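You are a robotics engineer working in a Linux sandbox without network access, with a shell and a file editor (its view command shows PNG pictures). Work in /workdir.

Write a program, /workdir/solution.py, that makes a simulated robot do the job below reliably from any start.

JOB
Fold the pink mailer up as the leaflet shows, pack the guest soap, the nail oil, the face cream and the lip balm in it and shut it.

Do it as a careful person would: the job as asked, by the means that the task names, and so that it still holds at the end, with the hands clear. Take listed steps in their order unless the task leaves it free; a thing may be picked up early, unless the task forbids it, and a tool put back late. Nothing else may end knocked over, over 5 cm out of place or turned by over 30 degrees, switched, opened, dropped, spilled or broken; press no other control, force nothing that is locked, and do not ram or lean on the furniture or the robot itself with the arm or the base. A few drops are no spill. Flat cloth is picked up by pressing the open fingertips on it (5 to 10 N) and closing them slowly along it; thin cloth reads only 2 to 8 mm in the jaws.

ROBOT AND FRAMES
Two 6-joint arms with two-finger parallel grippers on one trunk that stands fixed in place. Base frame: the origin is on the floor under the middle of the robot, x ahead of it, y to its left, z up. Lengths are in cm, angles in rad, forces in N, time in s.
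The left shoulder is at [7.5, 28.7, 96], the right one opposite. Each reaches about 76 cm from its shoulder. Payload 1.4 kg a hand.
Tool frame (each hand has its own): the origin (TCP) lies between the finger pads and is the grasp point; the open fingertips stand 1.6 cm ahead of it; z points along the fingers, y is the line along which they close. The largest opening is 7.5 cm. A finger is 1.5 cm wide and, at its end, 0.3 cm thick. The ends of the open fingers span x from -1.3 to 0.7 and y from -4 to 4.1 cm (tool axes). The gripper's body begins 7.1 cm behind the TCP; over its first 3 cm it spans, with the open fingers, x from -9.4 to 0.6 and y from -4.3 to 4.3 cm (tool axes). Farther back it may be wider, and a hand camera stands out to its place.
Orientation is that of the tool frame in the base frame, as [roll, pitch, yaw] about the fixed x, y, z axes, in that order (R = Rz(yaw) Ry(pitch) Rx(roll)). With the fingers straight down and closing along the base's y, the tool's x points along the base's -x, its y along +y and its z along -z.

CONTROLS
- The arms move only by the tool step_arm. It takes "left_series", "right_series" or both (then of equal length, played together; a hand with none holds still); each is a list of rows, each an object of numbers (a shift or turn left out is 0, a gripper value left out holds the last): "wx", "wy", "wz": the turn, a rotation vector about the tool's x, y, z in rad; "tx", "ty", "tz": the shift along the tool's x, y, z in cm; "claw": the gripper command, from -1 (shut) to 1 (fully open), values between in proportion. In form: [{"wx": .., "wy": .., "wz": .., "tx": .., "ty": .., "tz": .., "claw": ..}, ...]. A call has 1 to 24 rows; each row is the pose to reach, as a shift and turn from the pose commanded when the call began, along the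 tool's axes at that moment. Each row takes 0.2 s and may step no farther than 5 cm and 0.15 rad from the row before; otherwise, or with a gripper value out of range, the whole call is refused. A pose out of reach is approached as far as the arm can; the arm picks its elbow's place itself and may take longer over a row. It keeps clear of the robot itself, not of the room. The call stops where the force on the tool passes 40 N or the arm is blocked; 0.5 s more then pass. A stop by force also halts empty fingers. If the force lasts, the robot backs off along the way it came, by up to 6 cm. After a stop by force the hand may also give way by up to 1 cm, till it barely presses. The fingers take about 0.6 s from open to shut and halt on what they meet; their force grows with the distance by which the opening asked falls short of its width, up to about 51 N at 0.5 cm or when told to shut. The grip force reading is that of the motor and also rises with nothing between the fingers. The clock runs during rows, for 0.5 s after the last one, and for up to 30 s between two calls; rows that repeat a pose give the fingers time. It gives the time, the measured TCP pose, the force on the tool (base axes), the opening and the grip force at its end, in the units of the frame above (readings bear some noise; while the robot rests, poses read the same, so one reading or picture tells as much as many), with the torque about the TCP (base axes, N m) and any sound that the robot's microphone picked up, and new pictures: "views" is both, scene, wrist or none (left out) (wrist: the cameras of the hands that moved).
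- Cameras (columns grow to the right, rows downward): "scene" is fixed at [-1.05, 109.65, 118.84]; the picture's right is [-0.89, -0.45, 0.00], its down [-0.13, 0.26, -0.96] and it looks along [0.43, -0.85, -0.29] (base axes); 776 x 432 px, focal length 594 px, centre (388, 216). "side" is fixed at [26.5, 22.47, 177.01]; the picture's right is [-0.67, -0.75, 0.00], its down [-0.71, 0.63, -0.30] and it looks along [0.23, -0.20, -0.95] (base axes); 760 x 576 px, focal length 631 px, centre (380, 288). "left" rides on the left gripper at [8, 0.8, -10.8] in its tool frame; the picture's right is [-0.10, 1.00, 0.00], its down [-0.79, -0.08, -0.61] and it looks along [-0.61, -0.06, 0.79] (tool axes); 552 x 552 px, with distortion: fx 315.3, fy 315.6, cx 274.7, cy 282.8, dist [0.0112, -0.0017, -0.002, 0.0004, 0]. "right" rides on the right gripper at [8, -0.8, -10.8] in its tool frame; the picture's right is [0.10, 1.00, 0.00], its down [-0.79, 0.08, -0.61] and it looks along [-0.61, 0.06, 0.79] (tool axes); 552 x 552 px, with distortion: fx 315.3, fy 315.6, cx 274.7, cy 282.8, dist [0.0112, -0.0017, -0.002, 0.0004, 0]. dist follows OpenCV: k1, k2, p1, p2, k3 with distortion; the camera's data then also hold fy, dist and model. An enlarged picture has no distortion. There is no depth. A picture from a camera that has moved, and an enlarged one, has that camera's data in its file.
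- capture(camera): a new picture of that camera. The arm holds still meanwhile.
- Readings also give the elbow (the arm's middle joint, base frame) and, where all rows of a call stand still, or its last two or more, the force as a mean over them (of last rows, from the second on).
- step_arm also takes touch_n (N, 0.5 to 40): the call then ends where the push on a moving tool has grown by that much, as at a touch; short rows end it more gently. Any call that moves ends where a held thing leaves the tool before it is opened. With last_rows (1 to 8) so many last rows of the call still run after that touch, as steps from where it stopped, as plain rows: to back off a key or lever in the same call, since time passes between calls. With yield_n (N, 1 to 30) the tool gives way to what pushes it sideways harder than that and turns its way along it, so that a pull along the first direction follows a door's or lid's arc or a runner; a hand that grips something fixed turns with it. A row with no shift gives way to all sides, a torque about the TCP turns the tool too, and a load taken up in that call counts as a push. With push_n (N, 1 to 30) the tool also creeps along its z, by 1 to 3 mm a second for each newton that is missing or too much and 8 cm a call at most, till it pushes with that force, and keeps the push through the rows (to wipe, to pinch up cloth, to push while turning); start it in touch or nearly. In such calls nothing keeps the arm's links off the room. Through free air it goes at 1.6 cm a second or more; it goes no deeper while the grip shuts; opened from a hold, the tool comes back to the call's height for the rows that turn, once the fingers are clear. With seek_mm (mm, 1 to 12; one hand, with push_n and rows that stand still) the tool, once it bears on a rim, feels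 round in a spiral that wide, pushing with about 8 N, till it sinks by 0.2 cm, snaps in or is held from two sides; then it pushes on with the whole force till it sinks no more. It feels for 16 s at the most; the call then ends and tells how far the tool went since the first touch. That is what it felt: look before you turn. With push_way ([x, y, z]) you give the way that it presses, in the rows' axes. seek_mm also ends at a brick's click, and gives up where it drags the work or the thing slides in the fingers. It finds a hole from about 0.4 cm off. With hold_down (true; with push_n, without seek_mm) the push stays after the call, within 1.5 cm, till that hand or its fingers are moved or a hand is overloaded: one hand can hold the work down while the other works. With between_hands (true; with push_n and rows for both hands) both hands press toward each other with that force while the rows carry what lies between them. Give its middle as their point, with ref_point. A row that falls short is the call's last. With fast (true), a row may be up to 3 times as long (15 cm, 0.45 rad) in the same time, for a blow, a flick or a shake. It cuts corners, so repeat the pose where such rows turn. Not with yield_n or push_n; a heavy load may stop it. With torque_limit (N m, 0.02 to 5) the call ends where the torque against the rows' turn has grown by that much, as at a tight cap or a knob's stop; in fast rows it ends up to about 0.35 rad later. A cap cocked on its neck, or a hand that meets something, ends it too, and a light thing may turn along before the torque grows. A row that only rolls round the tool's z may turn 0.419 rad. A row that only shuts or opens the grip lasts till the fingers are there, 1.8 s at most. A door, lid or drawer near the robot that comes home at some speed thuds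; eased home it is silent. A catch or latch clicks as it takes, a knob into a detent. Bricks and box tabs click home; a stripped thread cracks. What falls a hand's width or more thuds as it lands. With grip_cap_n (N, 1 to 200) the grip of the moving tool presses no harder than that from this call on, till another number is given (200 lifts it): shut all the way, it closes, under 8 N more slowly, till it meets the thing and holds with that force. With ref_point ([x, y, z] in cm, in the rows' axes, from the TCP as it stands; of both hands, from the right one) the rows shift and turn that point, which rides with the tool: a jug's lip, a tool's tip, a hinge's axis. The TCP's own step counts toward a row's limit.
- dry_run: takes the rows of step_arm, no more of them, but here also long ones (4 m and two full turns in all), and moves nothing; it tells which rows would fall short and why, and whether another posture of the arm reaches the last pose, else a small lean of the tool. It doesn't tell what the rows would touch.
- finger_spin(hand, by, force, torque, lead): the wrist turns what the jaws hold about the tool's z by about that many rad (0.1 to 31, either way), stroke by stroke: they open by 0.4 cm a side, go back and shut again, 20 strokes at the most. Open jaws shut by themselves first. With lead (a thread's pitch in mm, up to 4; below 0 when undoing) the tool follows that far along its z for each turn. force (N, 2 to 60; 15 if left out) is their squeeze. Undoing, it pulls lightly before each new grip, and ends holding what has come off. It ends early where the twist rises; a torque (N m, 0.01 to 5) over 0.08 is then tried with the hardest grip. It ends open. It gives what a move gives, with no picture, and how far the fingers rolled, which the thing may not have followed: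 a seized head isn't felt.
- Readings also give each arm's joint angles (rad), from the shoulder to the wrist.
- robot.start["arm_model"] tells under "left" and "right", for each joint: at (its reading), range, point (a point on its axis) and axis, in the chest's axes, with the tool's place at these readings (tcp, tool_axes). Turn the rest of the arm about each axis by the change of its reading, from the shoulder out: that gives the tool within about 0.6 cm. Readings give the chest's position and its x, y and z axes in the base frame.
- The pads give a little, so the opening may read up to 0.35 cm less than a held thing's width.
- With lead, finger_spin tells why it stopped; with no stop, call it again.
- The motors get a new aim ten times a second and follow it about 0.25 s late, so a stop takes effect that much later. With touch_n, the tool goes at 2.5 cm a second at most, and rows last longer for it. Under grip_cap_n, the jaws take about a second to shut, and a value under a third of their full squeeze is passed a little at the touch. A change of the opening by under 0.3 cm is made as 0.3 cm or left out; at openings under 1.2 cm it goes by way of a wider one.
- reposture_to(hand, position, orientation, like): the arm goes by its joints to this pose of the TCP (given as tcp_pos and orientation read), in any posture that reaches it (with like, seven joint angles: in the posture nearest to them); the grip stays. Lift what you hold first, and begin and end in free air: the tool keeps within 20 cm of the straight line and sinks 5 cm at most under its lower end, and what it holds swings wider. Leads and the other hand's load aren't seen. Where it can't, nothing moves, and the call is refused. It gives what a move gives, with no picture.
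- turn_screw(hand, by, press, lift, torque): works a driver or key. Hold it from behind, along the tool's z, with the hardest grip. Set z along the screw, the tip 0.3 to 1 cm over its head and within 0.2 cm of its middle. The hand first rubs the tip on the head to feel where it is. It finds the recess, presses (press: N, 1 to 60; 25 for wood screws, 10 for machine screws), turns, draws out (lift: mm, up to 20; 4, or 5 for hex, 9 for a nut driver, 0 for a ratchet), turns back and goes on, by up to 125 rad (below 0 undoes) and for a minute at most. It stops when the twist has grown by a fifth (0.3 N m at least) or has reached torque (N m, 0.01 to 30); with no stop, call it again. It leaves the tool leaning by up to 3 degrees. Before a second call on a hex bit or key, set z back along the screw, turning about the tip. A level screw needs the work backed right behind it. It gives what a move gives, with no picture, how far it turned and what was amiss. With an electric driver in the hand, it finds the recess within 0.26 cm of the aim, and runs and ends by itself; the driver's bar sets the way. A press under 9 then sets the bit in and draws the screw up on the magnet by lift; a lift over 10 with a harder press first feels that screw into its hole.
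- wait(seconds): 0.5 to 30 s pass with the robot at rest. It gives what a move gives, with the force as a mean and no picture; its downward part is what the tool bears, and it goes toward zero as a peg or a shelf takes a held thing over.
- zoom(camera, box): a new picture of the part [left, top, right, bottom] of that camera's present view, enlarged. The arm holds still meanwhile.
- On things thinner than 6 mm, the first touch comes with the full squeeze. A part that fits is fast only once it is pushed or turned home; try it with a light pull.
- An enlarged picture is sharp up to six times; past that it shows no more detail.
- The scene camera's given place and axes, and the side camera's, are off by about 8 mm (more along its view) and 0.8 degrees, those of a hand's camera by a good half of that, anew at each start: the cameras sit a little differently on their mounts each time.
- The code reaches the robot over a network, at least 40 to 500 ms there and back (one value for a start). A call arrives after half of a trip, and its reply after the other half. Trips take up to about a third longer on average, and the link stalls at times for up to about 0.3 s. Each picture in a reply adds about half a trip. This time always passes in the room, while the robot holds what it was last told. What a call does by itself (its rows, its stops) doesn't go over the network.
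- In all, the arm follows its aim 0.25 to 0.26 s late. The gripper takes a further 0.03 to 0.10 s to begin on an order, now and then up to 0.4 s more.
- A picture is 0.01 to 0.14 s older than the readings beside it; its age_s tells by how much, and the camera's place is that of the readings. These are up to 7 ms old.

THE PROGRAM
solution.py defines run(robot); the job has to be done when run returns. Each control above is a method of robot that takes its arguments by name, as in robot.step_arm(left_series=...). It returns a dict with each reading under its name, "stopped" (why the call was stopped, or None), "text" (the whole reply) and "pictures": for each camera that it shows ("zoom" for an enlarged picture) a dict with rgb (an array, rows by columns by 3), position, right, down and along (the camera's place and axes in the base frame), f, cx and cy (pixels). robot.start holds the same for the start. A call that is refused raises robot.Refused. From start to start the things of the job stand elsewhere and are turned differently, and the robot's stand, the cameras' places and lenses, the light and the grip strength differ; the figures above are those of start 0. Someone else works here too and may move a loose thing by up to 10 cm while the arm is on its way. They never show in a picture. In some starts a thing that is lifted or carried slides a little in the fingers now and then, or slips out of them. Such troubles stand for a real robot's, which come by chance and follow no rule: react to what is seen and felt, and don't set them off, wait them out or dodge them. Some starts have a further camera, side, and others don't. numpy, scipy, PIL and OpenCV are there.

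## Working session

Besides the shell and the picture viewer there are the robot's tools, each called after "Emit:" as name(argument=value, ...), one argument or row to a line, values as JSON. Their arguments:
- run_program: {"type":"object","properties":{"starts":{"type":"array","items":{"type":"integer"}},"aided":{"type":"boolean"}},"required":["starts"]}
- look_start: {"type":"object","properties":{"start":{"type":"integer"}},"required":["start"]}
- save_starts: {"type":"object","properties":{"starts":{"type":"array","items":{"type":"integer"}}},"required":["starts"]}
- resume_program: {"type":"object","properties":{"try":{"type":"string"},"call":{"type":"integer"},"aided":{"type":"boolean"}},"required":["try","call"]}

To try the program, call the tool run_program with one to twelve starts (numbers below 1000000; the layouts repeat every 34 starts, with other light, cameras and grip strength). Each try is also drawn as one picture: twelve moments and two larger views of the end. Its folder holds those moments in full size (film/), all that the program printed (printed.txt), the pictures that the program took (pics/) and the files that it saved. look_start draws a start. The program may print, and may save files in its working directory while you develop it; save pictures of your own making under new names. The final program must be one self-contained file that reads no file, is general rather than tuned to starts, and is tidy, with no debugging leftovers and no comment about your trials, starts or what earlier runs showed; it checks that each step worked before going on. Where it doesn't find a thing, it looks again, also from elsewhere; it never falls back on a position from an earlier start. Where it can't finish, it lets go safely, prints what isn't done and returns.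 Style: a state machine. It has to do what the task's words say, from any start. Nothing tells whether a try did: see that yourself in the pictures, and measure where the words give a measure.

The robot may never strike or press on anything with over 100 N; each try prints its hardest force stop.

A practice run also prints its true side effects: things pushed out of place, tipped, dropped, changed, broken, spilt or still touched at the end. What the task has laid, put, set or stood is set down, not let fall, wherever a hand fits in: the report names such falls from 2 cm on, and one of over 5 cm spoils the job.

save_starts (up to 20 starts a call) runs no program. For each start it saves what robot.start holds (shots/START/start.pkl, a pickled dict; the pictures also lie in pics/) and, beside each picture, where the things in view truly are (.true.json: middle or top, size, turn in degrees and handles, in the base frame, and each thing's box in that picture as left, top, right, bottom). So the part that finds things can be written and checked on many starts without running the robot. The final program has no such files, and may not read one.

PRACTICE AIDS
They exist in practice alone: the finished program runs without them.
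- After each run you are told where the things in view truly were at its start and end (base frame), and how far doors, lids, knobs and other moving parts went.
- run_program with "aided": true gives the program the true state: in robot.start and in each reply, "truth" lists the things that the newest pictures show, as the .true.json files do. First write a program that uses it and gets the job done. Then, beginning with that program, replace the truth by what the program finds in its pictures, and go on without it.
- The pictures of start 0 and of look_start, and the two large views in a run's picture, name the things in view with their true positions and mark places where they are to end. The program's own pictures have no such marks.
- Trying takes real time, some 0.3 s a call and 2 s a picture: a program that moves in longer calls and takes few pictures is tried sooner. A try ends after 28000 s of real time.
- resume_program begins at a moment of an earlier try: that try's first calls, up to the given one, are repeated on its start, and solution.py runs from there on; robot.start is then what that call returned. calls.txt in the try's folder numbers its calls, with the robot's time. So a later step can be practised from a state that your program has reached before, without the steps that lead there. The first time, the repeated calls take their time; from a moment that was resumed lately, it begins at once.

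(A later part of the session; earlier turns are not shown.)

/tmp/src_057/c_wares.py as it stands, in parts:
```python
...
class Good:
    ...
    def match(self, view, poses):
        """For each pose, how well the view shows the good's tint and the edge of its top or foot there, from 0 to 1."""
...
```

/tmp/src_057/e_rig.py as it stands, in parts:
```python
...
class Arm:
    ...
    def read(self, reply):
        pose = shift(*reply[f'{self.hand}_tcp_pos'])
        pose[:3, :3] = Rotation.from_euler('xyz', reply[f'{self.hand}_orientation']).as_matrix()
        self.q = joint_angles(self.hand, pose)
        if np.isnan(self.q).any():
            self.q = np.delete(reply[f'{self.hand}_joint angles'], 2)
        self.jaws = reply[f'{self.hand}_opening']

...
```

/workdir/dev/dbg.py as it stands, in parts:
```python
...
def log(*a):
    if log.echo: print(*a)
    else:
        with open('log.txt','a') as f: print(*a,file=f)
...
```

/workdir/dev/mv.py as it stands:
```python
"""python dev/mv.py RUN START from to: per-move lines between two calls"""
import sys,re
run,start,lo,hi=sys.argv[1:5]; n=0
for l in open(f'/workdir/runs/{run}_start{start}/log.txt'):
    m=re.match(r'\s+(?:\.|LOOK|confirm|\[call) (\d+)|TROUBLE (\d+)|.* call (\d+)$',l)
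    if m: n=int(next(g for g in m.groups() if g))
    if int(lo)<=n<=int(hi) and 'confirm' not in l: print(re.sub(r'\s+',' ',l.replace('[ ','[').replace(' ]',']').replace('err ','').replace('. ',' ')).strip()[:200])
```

```bash
cd /workdir && python dev/mv.py 057 10 244 352 | cut -c1-260
```

```text
LOOK 244 769s n2 sh0.93 cpu3 (40.29 13.14 -6.5) front=74 back=71 lfe=86 lbe=87 lo=29 rfe=85 rbe=84 ro=29
(0.03 0.04 -0.4)
plan left -1.79 [3.1,9.2,4.2] up[-3,0,9] cam[-9,0,-3] hold [-5.6,-5.6,3.4] up[0,-6,8] cam[0,-8,-6] call 244
248 r [0 -0.2 -0.1] F [-0.4 -0.8 1.] jaw 0.24
249 r [-0.2 -0.5 -0.6] F [-0.6 -0.7 -13.1] jaw 0.24
251 l [-0.2 0.1 -0.1] F [-2.8 -0 -2.8] jaw 0.21
255 l [-0.4 -0 -0.3] F [-0.2 -1.1 0.6] jaw 6.96
256 l [-0.7 0.4 -0.6] F [-0 -1.2 0.4] jaw 6.96
257 l [-0.9 0.7 -0.4] F [0.6 -1.3 -1.5] jaw 6.96
258 l [-0.9 0.7 -0.3] F [0.6 -0.2 -1.5] jaw 6.96
259 l [-0.6 0.5 -0.2] F [0.6 -2.3 -2.8] jaw 4.34
260 l [-0.3 0.5 -0.3] F [-0.9 -1.2 -1.3] jaw 3.67
261 l [-0.2 0.4 -0.2] F [-0.3 -0.8 -0.8] jaw 3.43
262 l [0.2 -0.1 -0.2] F [-0.9 -1 1.8] jaw 0.88
264 l [-0.1 0.1 -0.3] F [-0.8 -0.9 -11.6] jaw 0.84
265 r [-0 -0.1 -0.2] F [-0 0.1 -0.] jaw 3.53
268 r [-0.4 -0.1 -0.5] F [-3.2 0.2 -8.7] jaw 0.21
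270 r [0 -0.2 -0.2] F [-0.3 0.5 -0.2] jaw 3.5
273 r [-0.1 -0.2 -0.1] F [0.2 1.3 -0.7] jaw 7.03
274 r [-0.2 -0.5 -0.4] F [-0.1 0.9 -0.6] jaw 7.03
275 r [-0.2 -0.9 -0.6] F [-0.2 0.6 -1.1] jaw 7.03
276 r [-0.2 -1 -0.4] F [0.2 0.3 -1.8] jaw 7.03
277 r [-0.1 -0.6 0.2] F [0.6 2.5 -3.7] jaw 4.3
278 r [0 -0.7 -0.6] F [-0.8 0.4 -2.] jaw 3.74
279 r [0.1 -0.6 -0.5] F [-0.9 0.4 -0.9] jaw 3.36
280 r [0.1 0.2 -0.2] F [-0.1 0.9 0.5] jaw 0.88
282 r [-0 -0 -0.5] F [-0.4 0.7 -12.2] jaw 0.88
283 l [-0 -0 -0.2] F [0 -0.1 0.5] jaw 6.96
285 r [-0.1 -0.1 -0.3] F [-0.3 -0.1 0.8] jaw 7.0
LOOK 289 885s n2 sh0.94 cpu5 (40.34 13.24 -6.8) front=91 back=90 lfe=87 lbe=86 lo=51 lt=50 li=57 rfe=83 rbe=85 ro=91 rt=93 ri=86
(0.08 0.04 0.3) lt=13 li=-12 rfe=-6 rt=23 ri=-23
-- pressing_ridge right
carry to (38.31 17.84 14.8) call 289
294 l [-0.1 -0 -0.1] F [0.1 0 -0.3] jaw 0.21
295 l [0 0 -0.3] F [-0.1 -0.4 1.2] jaw 0.21
296 l [-0.1 0.2 -0.2] F [-0.3 -0.3 1.5] jaw 3.53
297 l [-0 0.1 -0.2] F [-0.3 -0.3 0.9] jaw 3.53
-> (38.31 17.84 14.8)
LOOK 301 917s n2 sh0.94 cpu4 (38.32 17.96 14.6) front=90 back=89 lfe=88 lbe=87 lo=51 lt=49 li=58 rfe=83 rbe=83 ro=89 rt=93 ri=86
(0.05 0.05 -0.2) li=-11 rfe=-6 rbe=-7 rt=24 ri=-23
plan right -0.06 [-0.8,-9.1,4.2] up[-4,-8,4] cam[-9,4,-2] hold [-5.6,5.4,3.1] up[0,0,10] cam[0,10,0] call 301
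305 l [-0.3 0 -0.1] F [0.2 0.2 0.2] jaw 0.21
306 l [-0.1 -0 -0.2] F [-0.2 -0 -13.5] jaw 0.21
309 r [-0.8 -0.2 -1.1] F [-0.8 1.8 -20.5] jaw 5.39
311 r [-0.1 0 -0.2] F [0.3 0.4 0.2] jaw 7.49
312 l [-0 0.1 -0.1] F [-0.3 -0.5 0.9] jaw 3.53
LOOK 316 961s n2 sh0.95 cpu4 (38.26 17.89 15.1) front=91 back=83 lfe=89 lbe=86 lo=52 lt=36 li=70 rfe=85 rbe=81 ro=90 rt=93 ri=86
(-0.01 -0.02 0.2) rfe=-5 rbe=-8 rt=23 ri=-22
-- pressing_ridge left
plan left -0.62 [0.3,10.8,5.6] up[-4,8,4] cam[-9,-3,-2] hold [-5.6,-6.2,3.2] up[0,-1,10] cam[0,-10,-1] call 316
321 r [-0.2 -0.2 -0.4] F [-0.2 -0.1 1.3] jaw 0.21
322 r [-0.2 -0.1 -0.7] F [-0.5 -0.3 -12.7] jaw 0.21
324 l [0.2 0.2 -0.2] F [-1.2 -4.1 -11.8] jaw 3.78
325 l [0.2 -0.1 -0.2] F [-1.4 -1.9 -20.9] jaw 5.21
327 l [-0.1 -0.2 -0.1] F [-0.9 0.8 0.9] jaw 7.49
328 r [0.2 0 0.4] F [-0.3 0.2 -0.7] jaw 3.53
LOOK 332 1009s n2 sh0.76 cpu5 (38.26 17.77 14.2) front=91 back=83 lfe=89 lbe=85 lo=53 lt=46 li=66 rfe=84 rbe=81 ro=89 rt=93 ri=86
(-0.01 -0.03 0.3) rfe=-6 rt=23 ri=-21
-- rolling_side left
plan left -1.19 [-0.9,11.3,4.5] up[-3,3,9] cam[-9,-1,-3] hold [-5.6,-4.9,3.5] up[0,-6,8] cam[0,-8,-6] call 332
335 r [-0.2 -0.1 0.1] F [0.3 -0.1 -0.2] jaw 0.24
336 r [-0.3 -0.4 -0.5] F [-0.5 -0.1 -13.8] jaw 0.24
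339 l [-0.1 -0.1 -0.2] F [-0.4 -1.4 -0.8] jaw 4.3
340 l [-0.4 0.4 -0.5] F [-1.1 -0.2 1.] jaw 3.95
341 l [-0.4 0.3 -0.4] F [-0.1 -0.5 0.] jaw 3.36
342 l [-0.2 -0 -0.2] F [-0.4 -0.8 2.] jaw 0.88
344 l [-0.3 0.1 -0.3] F [-0.4 -0.8 -11.6] jaw 0.88
345 r [-0.2 -0.1 -0.3] F [-0.3 -0.5 0.3] jaw 3.53
347 l [-0.1 -0.1 -0.] F [0.3 0 -0.4] jaw 6.96
LOOK 351 1061s n2 sh0.86 cpu5 (39.04 15.34 15.2) front=80 back=79 tuck=-3 lfe=89 lbe=85 lo=53 lt=46 li=67 rfe=87 rbe=83 ro=51 rt=53 ri=62
(-0.02 0.03 0.4) tuck=-3 lt=3 li=-3
-- rolling_sides left
plan left -2.79 [-0.6,11.9,5.6] up[-3,6,8] cam[-9,-2,-3] hold [-5.6,-1.9,3.5] up[0,-7,7] cam[0,-7,-7] call 351
```

```bash
cd /workdir && for s in 7 9 11 16 46; do python dev/sum.py 057 $s | sed -n '/^rolls/,/^pack\|^PACK/p' | head -14 | cut -c1-200; echo; done; cat dev/mv.py; cat dev/x.py
```

```text
rolls l carry > 270  (39 12 7) back=69
[l-1.99 @270] > 314  front=91 back=83 lo=52 lt=40 rbe=90 ro=90 li=64 rt=93 ri=86 ERR li-6 rt+16 ri-16
ridge r [r-0.04 @314] <click, click> > 329  back=88 ERR lt+5
ridge l [l-0.51 @329] > 345  lo=53 lt=56 li=60
roll l [l-1.24 @345] <click, click> > 364  lo=89 lt=93 li=86 ERR lbe-6 lt+13 li-14
ridge l [l-0.07 @364] > 379  
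pack guest soap locate take T:386 guest soap has been moved; > 390  

rolls l [l-1.83 @272] <click, click> > 318  front=88 back=88 lfe=91 lbe=84 lo=50 rbe=90 ro=90 lid=-3 lt=49 li=59 rt=93 ri=86 ERR lt+14 li-13 rt+13 ri-13
ridge r [r-0.10 @318] > 333  front=91 lid=0 lt=46 ERR lt+11 li-11
ridge l [l-0.33 @333] > 348  lt=58
roll l [l-1.28 @348] > 367  lo=90 lt=93 li=86 ERR lt+16
ridge r [r-0.07 @367] > 382   ERR lt+16 li-16
ridge l [l-0.05 @382] <click, click> > 401  lo=82
pack guest soap locate take packed pack nail oil locate take packed pack face cream locate take packed pack lip balm locate take packed tuck carry > 476  (37 19 13) 

rolls l [l-2.04 @221] <click, click> > 265  front=91 back=88 lbe=83 lo=52 rbe=90 ro=90 lt=40 li=64 rt=93 ri=86 ERR lt+6 li-6 rfe-7 rt+12 ri-12
ridge r [r-0.05 @265] > 283  rfe=86 ERR lt+7 li-7
ridge l [l-0.45 @283] > 299  lt=61 li=59 ERR lt+5
roll l [l-1.24 @299] <click, click> > 318  lo=89 lt=93 li=86 ERR lt+13
ridge l [l-0.12 @318] > 334  lfe=83 lid=-5
pack guest soap locate take packed pack nail oil locate take packed pack face cream locate take packed pack lip balm locate take packed tuck carry > 460  (42 15 -1) 

rolls r carry > 249  (45 2 14) lt=3
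[r-1.82 @249] <click, click> > 293  front=85 back=88 lo=91 lt=93 rfe=94 ro=50 li=86 rt=58 ri=50 ERR lt+13 li-13 rfe+8 rt+19 ri-18
ridge l [l-0.06 @293] > 308  lfe=83 rt=61 ri=47 ERR lfe-7 lbe-6 ri-20
ridge r [r-0.34 @308] > 323  rt=72 ERR front-6 rfe+8 rt+16 ri-14
roll r [r-1.31 @323] > 342  front=91 ro=90 rt=93 ri=86 ERR rfe+6 rbe-5 rt+20 ri-20
ridge l [l-0.05 @342] > 358   ERR lfe-5 rfe+6 rt+18 ri-18
ridge l [l-0.41 @358] > 373   ERR lfe-7 rt+18
ridge r [r-0.05 @373] <click, click> > 388   ERR rfe+6
pack guest soap locate take packed pack nail oil locate take packed pack face cream locate carry > 437  (34 5 -5) 

rolls r carry > 250  (43 1 13) 
[r-1.77 @250] <click, click> > 295  front=87 back=88 lfe=86 lbe=82 lo=90 rfe=89 ro=51 lt=93 li=86 rt=53 ri=54 ERR lt+13 rt+16 ri-15
ridge l [l-0.10 @295] > 310  front=91 ERR lbe-6 ri-15
ridge r [r-0.33 @310] > 325  rt=58 ri=60 rw=3 ERR rt+7 ri-6
roll r [r-1.28 @325] > 344  ro=89 rt=93 ri=86 rw=0 ERR rbe-8 rt+24 ri-23
ridge l [l-0.07 @344] > 359  (53 -5 36) front=88 lfe=80 lbe=81 ro=58 ERR lfe-9 ri+18
ridge r carry > 371  (42 1 30) lfe=85 lbe=84 lo=87 rbe=84 ro=49 rt=58 ri=61 ERR lbe-5
[r-0.34 @371] > 386  front=93 ro=53 ri=57 ERR lfe-5 ri-5
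roll r [r-1.30 @386] > 405  ro=90 rt=93 ri=86 ERR rt+17 ri-18
ridge l carry > 416  (43 2 4)  ERR rbe-6 rt+17 ri-17
[l-0.21 @416] > 432   ERR lfe-5 rt+17
ridge r [r-0.31 @432] <click, click> > 447  lo=91 ERR rbe-5
pack guest soap locate take packed pack nail oil locate take packed pack face cream locate take packed pack lip balm locate take packed tuck carry > 521  (39 17 9) 

"""python dev/mv.py RUN START from to: per-move lines between two calls"""
import sys,re
run,start,lo,hi=sys.argv[1:5]; n=0
for l in open(f'/workdir/runs/{run}_start{start}/log.txt'):
    m=re.match(r'\s+(?:\.|LOOK|confirm|\[call) (\d+)|TROUBLE (\d+)|.* call (\d+)$',l)
    if m: n=int(next(g for g in m.groups() if g))
    if int(lo)<=n<=int(hi) and 'confirm' not in l: print(re.sub(r'\s+',' ',l.replace('[ ','[').replace(' ]',']').replace('err ','').replace('. ',' ')).strip()[:200])

import traceback, time, base64, zlib, io
WATCH=0; STOP=None
def fixed_truth(rig,at,size=60):
    r=rig.robot; return sum((zoom(r,c,at,size).get('truth') or [] for c in ['scene']),[])
def tip_force(a):
    M=np.array([yielding(a.hand,a.q,e) for e in np.eye(3)]).T; w=1/np.array([.3,.6,.5,.4,.4,.4])
    return np.linalg.lstsq(np.r_[M*w[:,None],.0005*np.eye(3)],np.r_[(a.aim-a.q)*w,0,0,0],rcond=None)[0]
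_OWN=('Job','Rig','Arm','ArmModel','WhiteBalance','Room','Bench','Packer','Good','Mailer')
def _flat(o,memo):
    if type(o).__name__ in _OWN:
        if id(o) in memo: return ('@ref',id(o))
        memo[id(o)]=1; return ('@obj',id(o),type(o).__name__,{k:_flat(v.astype(np.float16) if k in('depth','heights') else v,memo) for k,v in o.__dict__.items() if k not in('robot','reply','near','random','attempts')})
    if type(o) is dict: return {k:_flat(v,memo) for k,v in o.items()}
    if type(o) is list: return [_flat(v,memo) for v in o]
    return o
def _unflat(o,memo):
    if type(o) is tuple and len(o) and isinstance(o[0],str) and o[0]=='@ref': return memo[o[1]]
    if type(o) is tuple and len(o) and isinstance(o[0],str) and o[0]=='@obj':
        c=globals()[o[2]]; x=memo[o[1]]=c.__new__(c); x.__dict__.update(_unflat(o[3],memo)); return x
    if type(o) is dict: return {k:_unflat(v,memo) for k,v in o.items()}
    if type(o) is list: return [_unflat(v,memo) for v in o]
    return o
def checkpoint(job):
    r=job.rig.robot
    if not Spy.twin: open(f'ck{r.n:03d}.txt','w').write(base64.b85encode(zlib.compress(pickle.dumps(dict(job=_flat(job,{}),n=r.n,state=DEV['state'],off=DEV['off'])))).decode())
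def restore(robot,txts):
    ds=[pickle.loads(zlib.decompress(base64.b85decode(t))) for t in txts[:1 if Spy.twin else 99]]; js=[_unflat(d['job'],{}) for d in ds]
    d,job=min(zip(ds,js),key=lambda e:sum(np.abs(a.q-np.delete(robot.start[h+'_joint angles'],2)).sum() for h,a in e[1].rig.arms.items()))
    rig=job.rig; rig.robot=Spy(robot); rig.robot.n=d['n']; rig.random=np.random.default_rng(1); rig.reply=robot.start; rig.room.depth=rig.room.depth.astype(float); rig.room.set_heights(rig.room.heights.astype(float))
    for a in rig.arms.values(): a.read(robot.start)
    job.bench.attempts=collections.defaultdict(list); rig.room.__dict__.setdefault('body_front',16.6)
    DEV.update(job=job,state=d['state'],off=d['off']); return job
DEV=dict(job=None,state='survey',off=np.eye(4),truths=[],p0=None)
def wrap_method(cls,name):
    def deco(f):
        old=getattr(cls,name); g=lambda s,*a,**k: f(old,s,*a,**k); g.__name__=name; setattr(cls,name,g)
    return deco
def own_place(T):
    p=true_place(T)
    if p is None: return None
    P=DEV['off']@on_table(p); return np.array([*P[:2,3],np.arctan2(P[1,0],P[0,0])])
def dplace(a,b): return None if b is None else np.r_[a[:2]-b[:2],wrap(a[2]-b[2])]
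@wrap_method(Rig,'view')
def _(old,s,*a):
    v=old(s,*a); DEV['truths'].append(s.robot.truth or []); DEV['views']=DEV.get('views',[])[-1:]+[v]; return v
@wrap_method(Bench,'look')
def _(old,b):
    exp,seen,loose=b.mailer,b.seen,list(b.loose); DEV['truths']=[]; t=time.process_time(); r=b.rig.robot
    try: old(b)
    finally:
        T=sum(DEV['truths'][-2:],[]); A=true_angles(T); m=b.mailer
        if not Spy.twin: pickle.dump(dict(exp=exp.__dict__,seen=seen.__dict__,found=m.__dict__,loose=loose,fixed=b.fixed,A=A,p=own_place(T)),open(f'look{r.n:03d}.pkl','wb'))
        log(f'  LOOK {r.n} {r.t:.0f}s n{len(DEV["truths"])} sh{shown_share(m,DEV["views"]):.2f} cpu{time.process_time()-t:.0f}',pp(m.place),m.lying[:4]*(m.lying!='base'),brief({k:m[k] for k in NAMES if k not in b.fixed}),'\n       err',pp(dplace(m.place,own_place(T))),brief({k:m[k]-A[k] for k in A}))
    checkpoint(DEV['job'])
@wrap_method(Bench,'confirm')
def _(old,b,hand):
    m=b.mailer
    try: old(b,hand)
    finally:
        v=DEV['views'][-1:]; f=relocated(m,v); log(f'     confirm {b.rig.robot.n} {hand[0]}',pp(dplace(f.place,m.place)),f'agree {agreement(m,v,4):.0f}>{agreement(f,v,4):.0f} sh{shown_share(f,v):.2f}','true',pp(dplace(m.place,own_place(DEV['truths'][-1]))))
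@wrap_method(Bench,'make')
def _(old,b,st,p): log(plan_text(st,p),'call',b.rig.robot.n); old(b,st,p)
@wrap_method(Bench,'perform')
def _(old,b,design,*a): log('--',design.__name__,*a); old(b,design,*a)
for _n in ('carry','drag'):
    @wrap_method(Bench,_n)
    def _(old,b,goals):
        log('   ',old.__name__,'to',pp(goals[0]),'call',b.rig.robot.n); r=old(b,goals); log('       ->',r and pp(b.mailer.place)); return r
@wrap_method(Bench,'follow')
def _(old,b,hand,poses,openings,forces=np.zeros((1,3))):
    old(b,hand,poses,openings,forces); r=b.rig.robot; a=b.rig.arms[hand]; tip=tip_of(poses[-1]); R=b.mailer.pose[:3,:3]; extra=''
    if WATCH and DEV['state'] in WATCH: T=zoom(r,'scene',(tip+b.mailer.pose[:3,3]+[0,0,4])/2 if DEV['state']!='pack_goods' else tip,44).get('truth'); extra=pp(own_place(T))+' '+brief({k:v for k,v in true_angles(T).items() if k not in b.fixed})
    log('      .',r.n,hand[0],'err',np.round((tip_of(a.pose)-tip)@R,1),'F',np.round(tip_force(a)@R,1),'jaw',round(a.jaws,2),extra)
def good_text(g,T):
    t=[t for t in T if t['name']==g.name]
    if g.pose is None: return f'{g.name} ?'
    s=f'{g.name} {np.round(g.pose[:3,3],1)} yaw {np.arctan2(g.pose[1,0],g.pose[0,0])/DEG:.0f}'
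    return s+(f" | true {np.round((DEV['off']@[*t[-1]['centre'],1])[:3],1)} yaw {t[-1]['yaw']} tilt {t[-1]['tilt']}" if t else '')
@wrap_method(Good,'find')
def _(old,g,*a):
    p,m=old(g,*a); DEV.setdefault('finds',[]).append(f'{g.name.split()[1]} {m:.2f}'); return p,m
@wrap_method(Packer,'locate')
def _(old,p,g):
    DEV['truths']=[]; DEV['finds']=[]
    try: old(p,g)
    finally: log('  LOCATE',p.rig.robot.n,good_text(g,sum(DEV['truths'],[])),DEV['finds'][:30])
@wrap_method(Packer,'take')
def _(old,p,g,hand,grip,w):
    DEV['truths']=[]; DEV['finds']=[]
    try: old(p,g,hand,grip,w)
    finally: log('  TAKE',p.rig.robot.n,hand,pose_text(g.pose@grip),good_text(g,sum(DEV['truths'],[])),DEV['finds'],'jaws',p.rig.arms[hand].jaws,'F',p.rig.reply[hand+'_finger_force'])
@wrap_method(Packer,'relay')
def _(old,p,g,grips): log('  RELAY'); old(p,g,grips)
@wrap_method(Packer,'pack')
def _(old,p,g):
    log('-- pack',g.name); old(p,g); checkpoint(DEV['job'])
    if g.packed: log('  PACKED',p.rig.robot.n,good_text(g,[]))
@wrap_method(Survey,'carry_out')
def _(old,s):
    m=old(s); p=[true_place(T) for T in DEV['truths']]; p=[x for x in p if x is not None]
    if p: DEV['off']=m.pose@inv(on_table(p[-1]))
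    log('SURVEY',s.rig.robot.n,'true',p and pp(p[0]),p and pp(p[-1]),'est',pp(m.place),'misfit',round(s.calibration.misfit),'views',len(s.calibration.views),'/',len(s.views),'spots',s.calibration.spots[-1],'edge',round(-s.rig.room.depth[0,70],1),'board',s.rig.room.board); return m
class Stop(Exception): pass
for _n in 'survey break_creases raise_front raise_back fold_ears bend_sides roll_sides pack_goods fold_tuck fold_wings shut_lid clear_hands'.split():
    @wrap_method(Job,_n)
    def _(old,job):
        if old.__name__=='survey' and job.bench is not None: return getattr(job,DEV['state'])
        if old.__name__==STOP: raise Stop
        DEV['state']=old.__name__
        try: r=old(job)
        except (Trouble,job.rig.robot.Refused) as t: log('TROUBLE',job.rig.robot.n,t); raise
        except (ValueError,IndexError): log('TROUBLE',job.rig.robot.n,'EXC'); log(traceback.format_exc()); raise
        if old.__name__=='survey': DEV['state']='break_creases'; checkpoint(job)
        return r
def before(job): pass
def main(robot):
    job=DEV['job']=restore(robot,CK) if 'CK' in globals() else Job(Spy(robot)); before(job)
    try: job.run()
    except Stop: print('stopped at',STOP)
    log('END',job.rig.robot.n,job.rig.robot.t,'clicks',job.rig.clicks,'cpu',round(time.process_time()),{h:np.round(np.median(a.lags,0)/DEG,2) for h,a in job.rig.arms.items()})
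def run(robot):
    try: main(robot)
    except Exception: log(traceback.format_exc()); print(traceback.format_exc()[-300:])
```

```bash
cd /workdir && cat > dev/ridge.py <<'E'
import sys,re,glob
for f in sorted(glob.glob('/workdir/runs/05[57]_start*/log.txt')):
    L=open(f).read().split('\n'); last=''
    for i,l in enumerate(L):
        if l.startswith('-- pressing_ridge'):
            side=l.split()[-1][0]
            j=i+1
            while j<len(L) and not L[j].startswith('--'): j+=1
            seg=L[i:j]
            k=[n for n,x in enumerate(seg) if 'plan ' in x]
            if not k: continue
            k=k[0]
            def state(lines):
                n=[n for n,x in enumerate(lines) if 'LOOK' in x]
                if not n: return None
                a=dict((p,float(q)) for p,q in re.findall(r'(\w+)=(-?\d+)',lines[n[-1]])); e=dict((p,float(q)) for p,q in re.findall(r'(\w+)=(-?\d+)',lines[n[-1]+1]))
                return {p:a.get(p,0)-e.get(p,0) for p in ['front','back',side+'fe',side+'be',side+'o',side+'t',side+'i']}
            s0=state(L[:i+k]); s1=state(seg[k:])
            if s0[side+'o']<80 or s0[side+'t']>86: continue
            pl=re.sub(r'\s+',' ',seg[k]).strip(); hand=pl.split()[1][0]
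            mv=[re.sub(r'\s+',' ',x) for x in seg[k:] if re.match(r'\s+\. \d+ '+hand,x)]
            print(f.split('/')[3],side,pl[5:58],[int(v) for v in s0.values()],'->',s1 and [int(v) for v in s1.values()],mv[0][2:60] if mv else '', 'CLICK' if any('click' in x for x in seg) else '')
E
python dev/ridge.py
```

```text
055_start13 r right -0.05 [-0.9,-9.0,4.1] up[-4,-8,4] cam[-9,3,-2]  [91, 88, 88, 74, 91, 79, 86] -> [91, 88, 89, 96, 90, 93, 86]  342 r err [-0.9 0.1 -0.8] F [ 0.1 2.8 -21.5] jaw 5.35  
055_start17 l left -0.12 [-0.3,9.1,4.2] up[-4,8,4] cam[-9,-4,-2] ho [90, 83, 89, 89, 90, 78, 101] -> [91, 87, 89, 89, 89, 93, 86]  324 l err [-0.6 -0.2 -0.6] F [ -0.1 -2.2 -19.7] jaw 5.37  CLICK
055_start17 r right -0.12 [-0.6,-9.0,4.1] up[-3,-8,4] cam[-9,3,-2]  [91, 88, 91, 84, 89, 73, 106] -> [91, 90, 91, 84, 88, 93, 86]  462 r err [-1.1 -0.1 -1. ] F [ -0.2 2.2 -21.5] jaw 5.34  CLICK
055_start22 r right -0.05 [0.2,-9.0,4.1] up[-4,-8,4] cam[-9,3,-2] h [90, 84, 88, 81, 89, 78, 86] -> [92, 88, 88, 84, 88, 93, 86]  360 r err [-1. 0.3 -1.1] F [ -0.3 1.7 -21. ] jaw 5.37  CLICK
055_start5 l left -0.05 [-0.7,9.1,4.1] up[-3,8,4] cam[-9,-3,-2] ho [90, 83, 85, 90, 90, 74, 86] -> [90, 88, 90, 90, 89, 93, 86]  318 l err [-0.8 0.1 -0.9] F [ -1.3 -0. -19.5] jaw 5.38  CLICK
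055_start5 r right -0.06 [-0.9,-9.1,4.1] up[-4,-8,4] cam[-9,3,-2]  [91, 88, 88, 90, 90, 72, 107] -> [91, 89, 88, 89, 90, 93, 86]  367 r err [-0.8 0.2 -1.1] F [ -0.9 1.6 -19.9] jaw 5.38  CLICK
055_start6 r right -0.05 [-0.6,-9.1,4.2] up[-4,-8,4] cam[-9,3,-2]  [87, 84, 89, 90, 90, 79, 86] -> [91, 88, 89, 90, 89, 93, 86]  399 r err [-0.9 0.1 -0.9] F [ -1.2 0.2 -20.8] jaw 5.37  CLICK
055_start6 l left -0.05 [-0.7,9.1,4.2] up[-4,8,4] cam[-9,-3,-2] ho [91, 88, 89, 90, 90, 74, 105] -> [91, 90, 89, 85, 89, 93, 86]  449 l err [-1. -0.3 -0.6] F [ -0.4 -1.6 -20.5] jaw 5.38  CLICK
055_start8 r right -0.71 [1.1,-8.9,4.1] up[-3,-9,4] cam[-10,2,-1]  [89, 88, 85, 90, 90, 81, 86] -> [91, 88, 85, 90, 89, 93, 86]  425 r err [-0.7 -0.4 -0.8] F [ -0.3 2.4 -22. ] jaw 5.38  
055_start8 l left -0.05 [-0.4,9.0,4.2] up[-4,8,4] cam[-9,-3,-2] ho [91, 89, 90, 85, 89, 74, 86] -> [91, 90, 90, 85, 89, 93, 86]  489 l err [-0.6 -0.2 -0.6] F [ -1.7 -1. -19.4] jaw 5.41  CLICK
057_start10 r right -0.06 [-0.8,-9.1,4.2] up[-4,-8,4] cam[-9,4,-2]  [90, 89, 89, 90, 89, 69, 109] -> [91, 83, 90, 89, 90, 70, 108]  309 r err [-0.8 -0.2 -1.1] F [ -0.8 1.8 -20.5] jaw 5.39  
057_start10 l left -0.74 [1.5,8.9,4.1] up[-3,9,4] cam[-10,-3,-1] ho [83, 88, 90, 87, 91, 74, 105] -> [90, 89, 90, 89, 89, 93, 86]  826 l err [-0.4 0.2 -0.3] F [ -0.8 -3.7 -22.3] jaw 5.39  CLICK
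057_start11 r right -0.05 [-0.5,-9.1,4.2] up[-4,-8,4] cam[-9,3,-2]  [91, 88, 89, 90, 90, 81, 98] -> [91, 88, 86, 90, 90, 93, 86]  273 r err [-0.9 0.3 -0.9] F [ -0.8 1.1 -20.1] jaw 5.41  
057_start11 l left -0.12 [-0.5,9.0,4.1] up[-4,8,4] cam[-9,-3,-2] ho [91, 90, 86, 84, 89, 80, 86] -> [91, 92, 83, 85, 89, 93, 86]  327 l err [-0.7 0. -0.7] F [ -1.2 -0.3 -19.7] jaw 5.39  
057_start16 l left -0.06 [-0.9,9.1,4.1] up[-4,8,4] cam[-9,-3,-2] ho [85, 88, 89, 83, 91, 80, 99] -> [86, 89, 90, 90, 89, 93, 86]  301 l err [-0.9 0.2 -0.5] F [ -0.3 -2.4 -21.5] jaw 5.36  
057_start16 r right -0.05 [-0.7,-9.0,4.1] up[-4,-8,4] cam[-9,3,-2]  [91, 89, 96, 85, 90, 75, 86] -> [91, 90, 90, 89, 90, 93, 86]  381 r err [-0.9 0.3 -0.9] F [ -0.8 1.7 -20.5] jaw 5.36  CLICK
057_start46 l left -0.10 [-1.0,9.0,4.1] up[-3,8,4] cam[-9,-3,-2] ho [87, 88, 86, 82, 90, 80, 86] -> [91, 89, 90, 90, 89, 93, 86]  303 l err [-0.5 0.4 -0.4] F [ -0.7 -3.1 -22. ] jaw 5.34  
057_start46 r right -0.31 [0.9,-9.4,4.3] up[-7,-6,4] cam[-7,6,-4] h [91, 89, 89, 84, 90, 76, 86] -> [91, 90, 89, 90, 88, 93, 86]  440 r err [-1.1 0.2 -1.3] F [ -3.4 -0.7 -18.8] jaw 5.3  CLICK
057_start7 r right -0.04 [-1.0,-9.0,4.1] up[-3,-8,4] cam[-10,3,-1] [91, 83, 90, 90, 90, 77, 102] -> [91, 88, 86, 90, 89, 93, 86]  322 r err [-1.2 -0. -0.8] F [ 0.1 2. -21.4] jaw 5.4  CLICK
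057_start7 l left -0.07 [0.5,9.1,4.2] up[-4,8,4] cam[-9,-4,-2] hol [91, 90, 89, 90, 89, 80, 100] -> [91, 90, 89, 85, 90, 93, 86]  372 l err [-0.9 -0.1 -0.6] F [ -0.3 -2.3 -20.2] jaw 5.32  
057_start9 r right -0.10 [-0.4,-9.0,4.1] up[-4,-8,4] cam[-9,3,-2]  [88, 88, 89, 90, 90, 80, 99] -> [91, 88, 89, 90, 89, 93, 86]  326 r err [-0.9 0. -0.8] F [ -0.9 0.2 -20. ] jaw 5.39  
057_start9 l left -0.05 [-0.4,9.1,4.1] up[-4,8,4] cam[-9,-3,-2] ho [91, 88, 90, 85, 89, 77, 102] -> [91, 90, 89, 85, 82, 93, 86]  391 l err [-0.7 -0. -0.7] F [ -0.5 -1.8 -19.4] jaw 5.38  CLICK
```

```bash
cd /workdir && cat > dev/rolls.py <<'E'
import sys,re,glob
for f in sorted(glob.glob('/workdir/runs/%s_start*/log.txt'%sys.argv[1])):
    L=open(f).read().split('\n'); last=''
    for i,l in enumerate(L):
        if l.startswith('-- rolling_side'+sys.argv[2]):
            side=l.split()[-1][0]
            if 'sides' in l: side='lr'[side=='l']
            j=i+1
            while j<len(L) and not L[j].startswith('--'): j+=1
            seg=L[i:j]
            k=[n for n,x in enumerate(seg) if 'plan ' in x]
            if not k: continue
            k=k[0]
            def state(lines):
                n=[n for n,x in enumerate(lines) if 'LOOK' in x]
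                if not n: return None
                a=dict((p,float(q)) for p,q in re.findall(r'(\w+)=(-?\d+)',lines[n[-1]])); e=dict((p,float(q)) for p,q in re.findall(r'(\w+)=(-?\d+)',lines[n[-1]+1]))
                return {p:a.get(p,0)-e.get(p,0) for p in ['front','back',side+'fe',side+'be',side+'o',side+'t',side+'i']}
            s0=state(L[:i+k]); s1=state(seg[k:])
            mv=[re.sub(r'\s+',' ',x.replace('[ ','[').replace(' ]',']').replace('err ','')).strip() for x in seg[k:] if re.match(r'\s+\. \d+ '+side,x)]
            n=[n for n,x in enumerate(mv) if 3.0<float(x.split()[-1])<4.6 and n+3<len(mv) and float(mv[n+3].split()[-1])<2]
            if not n or any('TROUBLE' in x for x in seg): continue
            n=n[-1]
            print(f.split('/')[3][:3],f.split('/')[3][9:],side,*[int(v) for v in s0.values()],'->',*[int(v) for v in s1.values()],'CLICK' if any('click' in x for x in seg) else '')
            print('      ',' '.join(re.sub(r'^\. (\d+) . ','',x).replace(' F ','').replace('jaw ','').replace('0.','.') for x in mv[n-1:n+4]))
E
python dev/rolls.py '05[57]' ' '; echo; python dev/rolls.py '05[57]' 's'
```

```text
055 13 l 91 88 89 84 52 52 63 -> 91 89 89 85 89 93 86 
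       [-.2 -.2 -.3][-.6 -.8 -.2] 4.32 [-.7 .4 -.6][-1.2 . .8] 3.89 [-.6 .4 -.5][-.7 -.1 1.3] 3.6 [-.1 -.1 -.2][-.8 -.4 2.4] .86 [-.5 -.2 -.5][-1. -.2 -1.] .92
055 17 r 91 89 89 85 51 50 67 -> 86 89 91 84 52 55 70 
       [-.3 .2 -.5][-.3 .8 -.8] 4.23 [-.9 -.6 -1.3][-.9 -.1 .3] 3.81 [-.8 -.6 -1.2][. .4 .6] 3.51 [-.2 .2 -.4][-.1 .7 1.2] .87 [-.5 .1 -.8][-.4 .2 -11.3] .87
055 17 r 92 92 87 84 52 58 60 -> 91 88 91 84 89 72 86 
       [-.2 . -.6][-.5 .9 -.4] 4.11 [-.8 -.6 -1.3][-1. -.5 .7] 3.81 [-.6 -.4 -1.2][-.9 -.5 1.7] 3.51 [-. .1 -.4][-.4 .4 1.6] .87 [-.6 .2 -.9][-.5 -. -11.1] .87
055 22 l 92 88 91 46 52 57 62 -> 91 89 91 100 92 93 86 
       [-.2 -.1 -.3][-.7 -.9 -.2] 4.26 [-.8 .5 -.7][-.5 -.2 -.2] 3.86 [-.8 .5 -.6][-.2 -.2 .5] 3.45 [-.2 -.1 -.3][-.7 -.5 2.1] .9 [-.4 -. -.5][-1. -.3 -1.5] .87
055 5 r 91 88 88 85 53 56 62 -> 91 88 88 90 90 72 107 
       [-.4 .3 -.8][-.5 .9 -.5] 4.28 [-1.2 -.4 -1.7][-.8 -. .5] 3.89 [-1.1 -.3 -1.3][.4 .2 .2] 3.61 [-.1 .3 -.3][.5 .8 .2] .87 [-.4 .2 -.8][-.9 .4 -11.5] .87
055 6 l 92 88 89 83 52 56 62 -> 91 88 89 90 90 74 105 
       [-.2 -.2 -.4][-.6 -1. -.6] 4.29 [-.8 .5 -.9][-1.1 -.2 .5] 3.8 [-.6 .5 -.8][-.8 -.4 1.3] 3.51 [-.1 -.1 -.4][-.8 -.9 1.9] .88 [-.4 -.1 -.6][-.8 -.5 -1.8] .88
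055 8 l 92 88 90 84 53 49 66 -> 91 89 90 85 90 74 86 
       [-.2 -.2 -.2][-.4 -.9 -.8] 4.32 [-.8 .4 -.6][-.5 -.2 -.] 3.94 [-.9 .4 -.4][.1 -.3 -.2] 3.62 [-.3 . -.2][.1 -.7 1.] .9 [-.5 -. -.4][-.3 -.6 -11.8] .9
057 10 l 91 83 89 85 53 46 66 -> 80 79 89 85 53 43 70 
       [-.1 -.1 -.2][-.4 -1.4 -.8] 4.3 [-.4 .4 -.5][-1.1 -.2 1.] 3.95 [-.4 .3 -.4][-.1 -.5 .] 3.36 [-.2 -. -.2][-.4 -.8 2.] .88 [-.3 .1 -.3][-.4 -.8 -11.6] .88
057 11 l 91 89 87 84 52 56 63 -> 91 90 86 84 89 80 86 CLICK
       [-.1 -.1 -.3][-.3 -.9 -.5] 4.26 [-.6 .6 -.8][-.8 -.1 .6] 3.87 [-.5 .5 -.7][-.5 -.2 .9] 3.48 [-.1 -.1 -.3][-.3 -.8 1.4] .9 [-.2 .1 -.5][-.7 -.5 -1.8] .92
057 16 r 92 89 88 84 49 56 61 -> 91 88 90 89 90 73 106 
       [-.3 .3 -.5][-.5 .9 -.9] 4.41 [-1.1 -.4 -1.1][-.8 .2 -.4] 3.99 [-1.2 -.4 -.9][.4 .3 -.4] 3.42 [-.3 .3 -.3][-.4 .4 1.1] .87 [-.6 .4 -.7][-.8 .2 -11.7] .87
057 46 r 91 88 88 84 51 51 66 -> 91 88 88 90 89 69 109 
       [-.1 .2 -.4][-.1 1.1 -1.3] 4.29 [-.6 -.3 -.9][-.4 .4 -.9] 3.86 [-.7 -.3 -.7][-.4 .3 .3] 3.59 [-.2 .2 -.3][-.2 .8 1.] .9 [-.4 .1 -.5][-.4 .7 -12.1] .9
057 46 r 93 88 89 84 53 56 62 -> 91 89 89 84 90 76 104 
       [-.2 .2 -.4][-.5 1.4 -1.] 4.1 [-.9 -.1 -1.1][-.3 .4 -.4] 3.78 [-1.3 . -.9][.5 -. -.2] 3.47 [-.5 .1 -.4][.7 .9 .1] .9 [-.7 .1 -.6][ .2 1.1 -13.1] .9
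057 7 l 92 88 89 83 53 56 60 -> 91 90 89 90 89 80 100 CLICK
       [-.1 -.1 -.3][-.9 -.8 .4] 4.08 [-.8 .5 -.7][-1.3 . 1.4] 4.0 [-.6 .3 -.6][-.7 . 1.7] 3.44 [-. -.1 -.2][-.7 -.8 1.7] .88 [-.5 -.3 -.6][-1.2 .1 -9.2] .96
057 9 l 91 88 90 83 53 54 63 -> 91 88 90 83 90 77 86 
       [-.3 -.1 -.3][-.1 -1.1 -1.2] 4.1 [-1. .5 -.7][-.5 -.2 -.1] 3.91 [-.5 .4 -.5][-.1 -.3 -.] 3.53 [.1 -.1 -.2][-.5 -.9 1.5] .9 [-.1 .1 -.4][-1.1 -.7 -1.6] .9

055 13 r 75 71 88 83 28 3 0 -> 91 88 88 74 91 79 86 CLICK
       [-.5 -.4 .1][1. 1.7 -3.] 4.36 [-.7 -.5 -1.7][-1.8 .3 -.3] 3.76 [-.6 -.4 -2.][-2.2 .1 1.8] 3.5 [-.2 .3 -.9][-1.8 .3 2.6] .82 [-.7 .3 -1.5][-1.9 .2 -1.4] .92
055 17 l 70 71 86 81 26 0 0 -> 90 83 89 89 90 78 101 
       [-.1 .1 -.1][-.3 -1.6 -1.9] 4.32 [-.3 .1 -.4][-.7 -.3 -.9] 4.05 [-.3 -.1 -.1][.5 .3 -2.3] 3.48 [-.1 -.2 -.][.5 -.7 -.7] .87 [-.3 -.3 -.][ .3 -.6 -14.7] .9
055 22 r 74 72 86 85 29 0 0 -> 90 84 88 83 90 78 102 
       [-.4 -.5 -.1][1.4 2.1 -3.2] 4.29 [-.9 -.5 -1.7][-1.7 .3 -.6] 3.83 [-1.1 -.4 -1.5][-. .2 -.1] 3.42 [-.5 .3 -.7][.2 .7 .9] .9 [-1. .5 -1.5][-1.9 -.2 -1.6] .9
055 5 l 70 69 84 84 26 0 0 -> 90 83 85 90 90 74 86 
       [.1 .5 .2][.6 -2.7 -4.5] 4.31 [-.1 .6 -.4][-1.2 -.5 -1.9] 4.03 [-.1 .5 -.2][-.7 -.6 -1.6] 3.39 [-. -.2 -.1][-.2 -.8 .8] .87 [-.4 -. -.5][-.7 -.3 -11.3] .87
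055 6 r 74 69 89 84 28 0 0 -> 87 84 89 90 90 79 86 
       [-.4 -.5 -.][1. 2. -3.7] 4.36 [-.2 -.4 -.5][-1.1 . -2.] 4.06 [-. -.2 -.5][-1. .1 -.7] 3.48 [.1 .3 -.2][-.7 .7 1.2] .88 [-.2 .2 -.6][-1.3 .2 -11.3] .9
055 8 r 73 70 87 84 30 0 0 -> 89 88 85 90 90 81 86 CLICK
       [-.3 -.5 -.1][.5 1.9 -2.8] 4.35 [-. -.5 -.5][-.7 .2 -1.9] 3.78 [.1 -.3 -.2][-.7 .3 -1.3] 3.39 [.1 .3 -.1][-.6 .4 .9] .9 [-.1 .2 -.4][-.7 .3 -11.7] .93
057 10 r 74 71 85 84 29 0 0 -> 91 90 89 85 91 70 109 
       [-.1 -.6 .2][.6 2.5 -3.7] 4.3 [. -.7 -.6][-.8 .4 -2.] 3.74 [.1 -.6 -.5][-.9 .4 -.9] 3.36 [.1 .2 -.2][-.1 .9 .5] .88 [-. -. -.5][-.4 .7 -12.2] .88
057 10 r 80 79 87 83 51 53 62 -> 83 79 87 85 14 43 58 
       [-.9 .5 -1.][-.3 -.1 .2] 4.41 [-1.7 -.8 -1.8][. . .1] 3.81 [-.8 -.5 -1.1][.2 -. -.2] 3.5 [-.1 .6 -.2][.1 .4 .4] .84 [-1.3 -. -1.5][-.7 -.2 -1.4] .84
057 10 r 80 78 86 84 12 67 64 -> 79 79 50 85 11 59 51 
       [-.5 1.4 -.4][-.3 -.7 -.9] 4.38 [-.3 2.6 .1][-.5 -2.7 -2.5] 4.06 [.4 .8 .5][-.5 -1.5 -2.2] 3.39 [.4 1.2 .8][.1 -.6 -1.] .88 [-1.3 .7 -1.5][-.6 -.6 -1.9] .88
057 10 l 82 79 86 83 51 43 71 -> 83 79 86 84 52 42 71 
       [-. -.2 -.2][-.2 -1.1 -1.6] 4.27 [-.5 .3 -.6][-1.3 .4 .5] 3.78 [-.3 . -.4][-.3 .1 .] 3.5 [-.2 -.3 -.3][-.1 -.5 1.3] .88 [-.4 -.1 -.5][-.4 -.4 -11.4] .88
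057 10 l 82 78 86 85 49 42 72 -> 68 74 83 86 11 57 73 
       [-.1 -.9 -.1][-.1 .1 -1.] 4.34 [-.5 .3 -.6][-.8 .4 -.5] 4.06 [-.6 .4 -.6][.5 -.2 -.7] 3.46 [-.1 -1.5 -.1][-.4 1.8 3.3] .88 [-1.4 -1.5 -1.2][-1.1 4. -3.3] .8
057 10 l 82 78 87 83 52 45 68 -> 74 76 79 88 9 83 94 
       [-.1 -.8 -.1][-.3 -. -1.1] 4.34 [-.7 .3 -.5][-.3 .1 -1.3] 4.06 [-.7 .5 -.6][-.4 -.2 .1] 3.46 [-.1 -1.4 .][.2 1.6 1.3] .7 [-.9 -.9 -.9][-1.7 1.9 -6.5] .77
057 10 r 80 74 63 77 11 70 42 -> 83 88 48 85 9 58 48 
       [-.8 1.3 -.7][.2 -.2 -1.2] 4.41 [-.8 -.2 -1.4][-1.1 -.3 -.5] 3.81 [-.5 -.2 -1.2][-.7 -.2 .3] 3.5 [-.3 .7 -.4][-. .1 .7] .8 [-1.5 .4 -1.6][-.7 . -11.3] .8
057 11 r 73 70 82 83 30 0 0 -> 91 88 89 90 90 81 98 CLICK
       [-.1 -.3 .1][.7 2. -3.3] 4.36 [-.1 -.4 -.8][-1.8 .5 -.8] 3.79 [-. -.3 -.8][-1.9 .2 .9] 3.49 [.1 .3 -.2][-.7 .5 1.4] .85 [-.3 .2 -.8][-1.9 .2 -1.3] .94
057 16 l 73 71 86 84 27 3 0 -> 85 88 89 83 91 80 99 CLICK
       [-.4 .7 .1][1.2 -2.5 -4.] 4.33 [-. .7 -.2][-.4 -1.1 -3.8] 3.8 [.3 .6 .1][-.4 -.9 -3.] 3.38 [.3 -.3 .][-.3 -1. .] .91 [-. -.3 -.3][-.6 -.6 -12.3] .91
057 46 l 74 70 82 85 27 0 0 -> 87 88 86 82 90 80 86 CLICK
       [. .2 .2][.1 -1.8 -3.4] 4.37 [. .1 -.5][-1.6 .5 -.6] 4.06 [.1 -. -.3][-1.1 -. -.8] 3.39 [.1 -.3 -.1][-.4 -.6 .9] .9 [-.1 -.1 -.3][-.6 -.5 -12.] .9
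057 7 r 77 69 87 85 29 0 0 -> 91 83 90 90 90 77 102 
       [-.4 -.5 -.1][.8 2.1 -3.3] 4.28 [-.3 -.5 -.8][-1.4 -.1 -1.2] 3.72 [-.2 -.4 -.6][-1.2 . -.4] 3.44 [-. .2 -.1][-.4 .6 .6] .88 [-.5 .3 -.6][-.6 -. -11.8] .88
057 9 r 74 72 89 81 31 0 0 -> 88 88 89 90 90 80 99 CLICK
       [-.1 -.3 -.1][.1 1.8 -2.8] 4.35 [-.1 -.4 -.6][-1.2 -.1 -1.2] 3.79 [-. -.2 -.3][-.5 .2 -1.3] 3.51 [.1 .2 .1][-.4 .6 .4] .9 [-.3 .2 -.4][-.6 .3 -12.] .92
```

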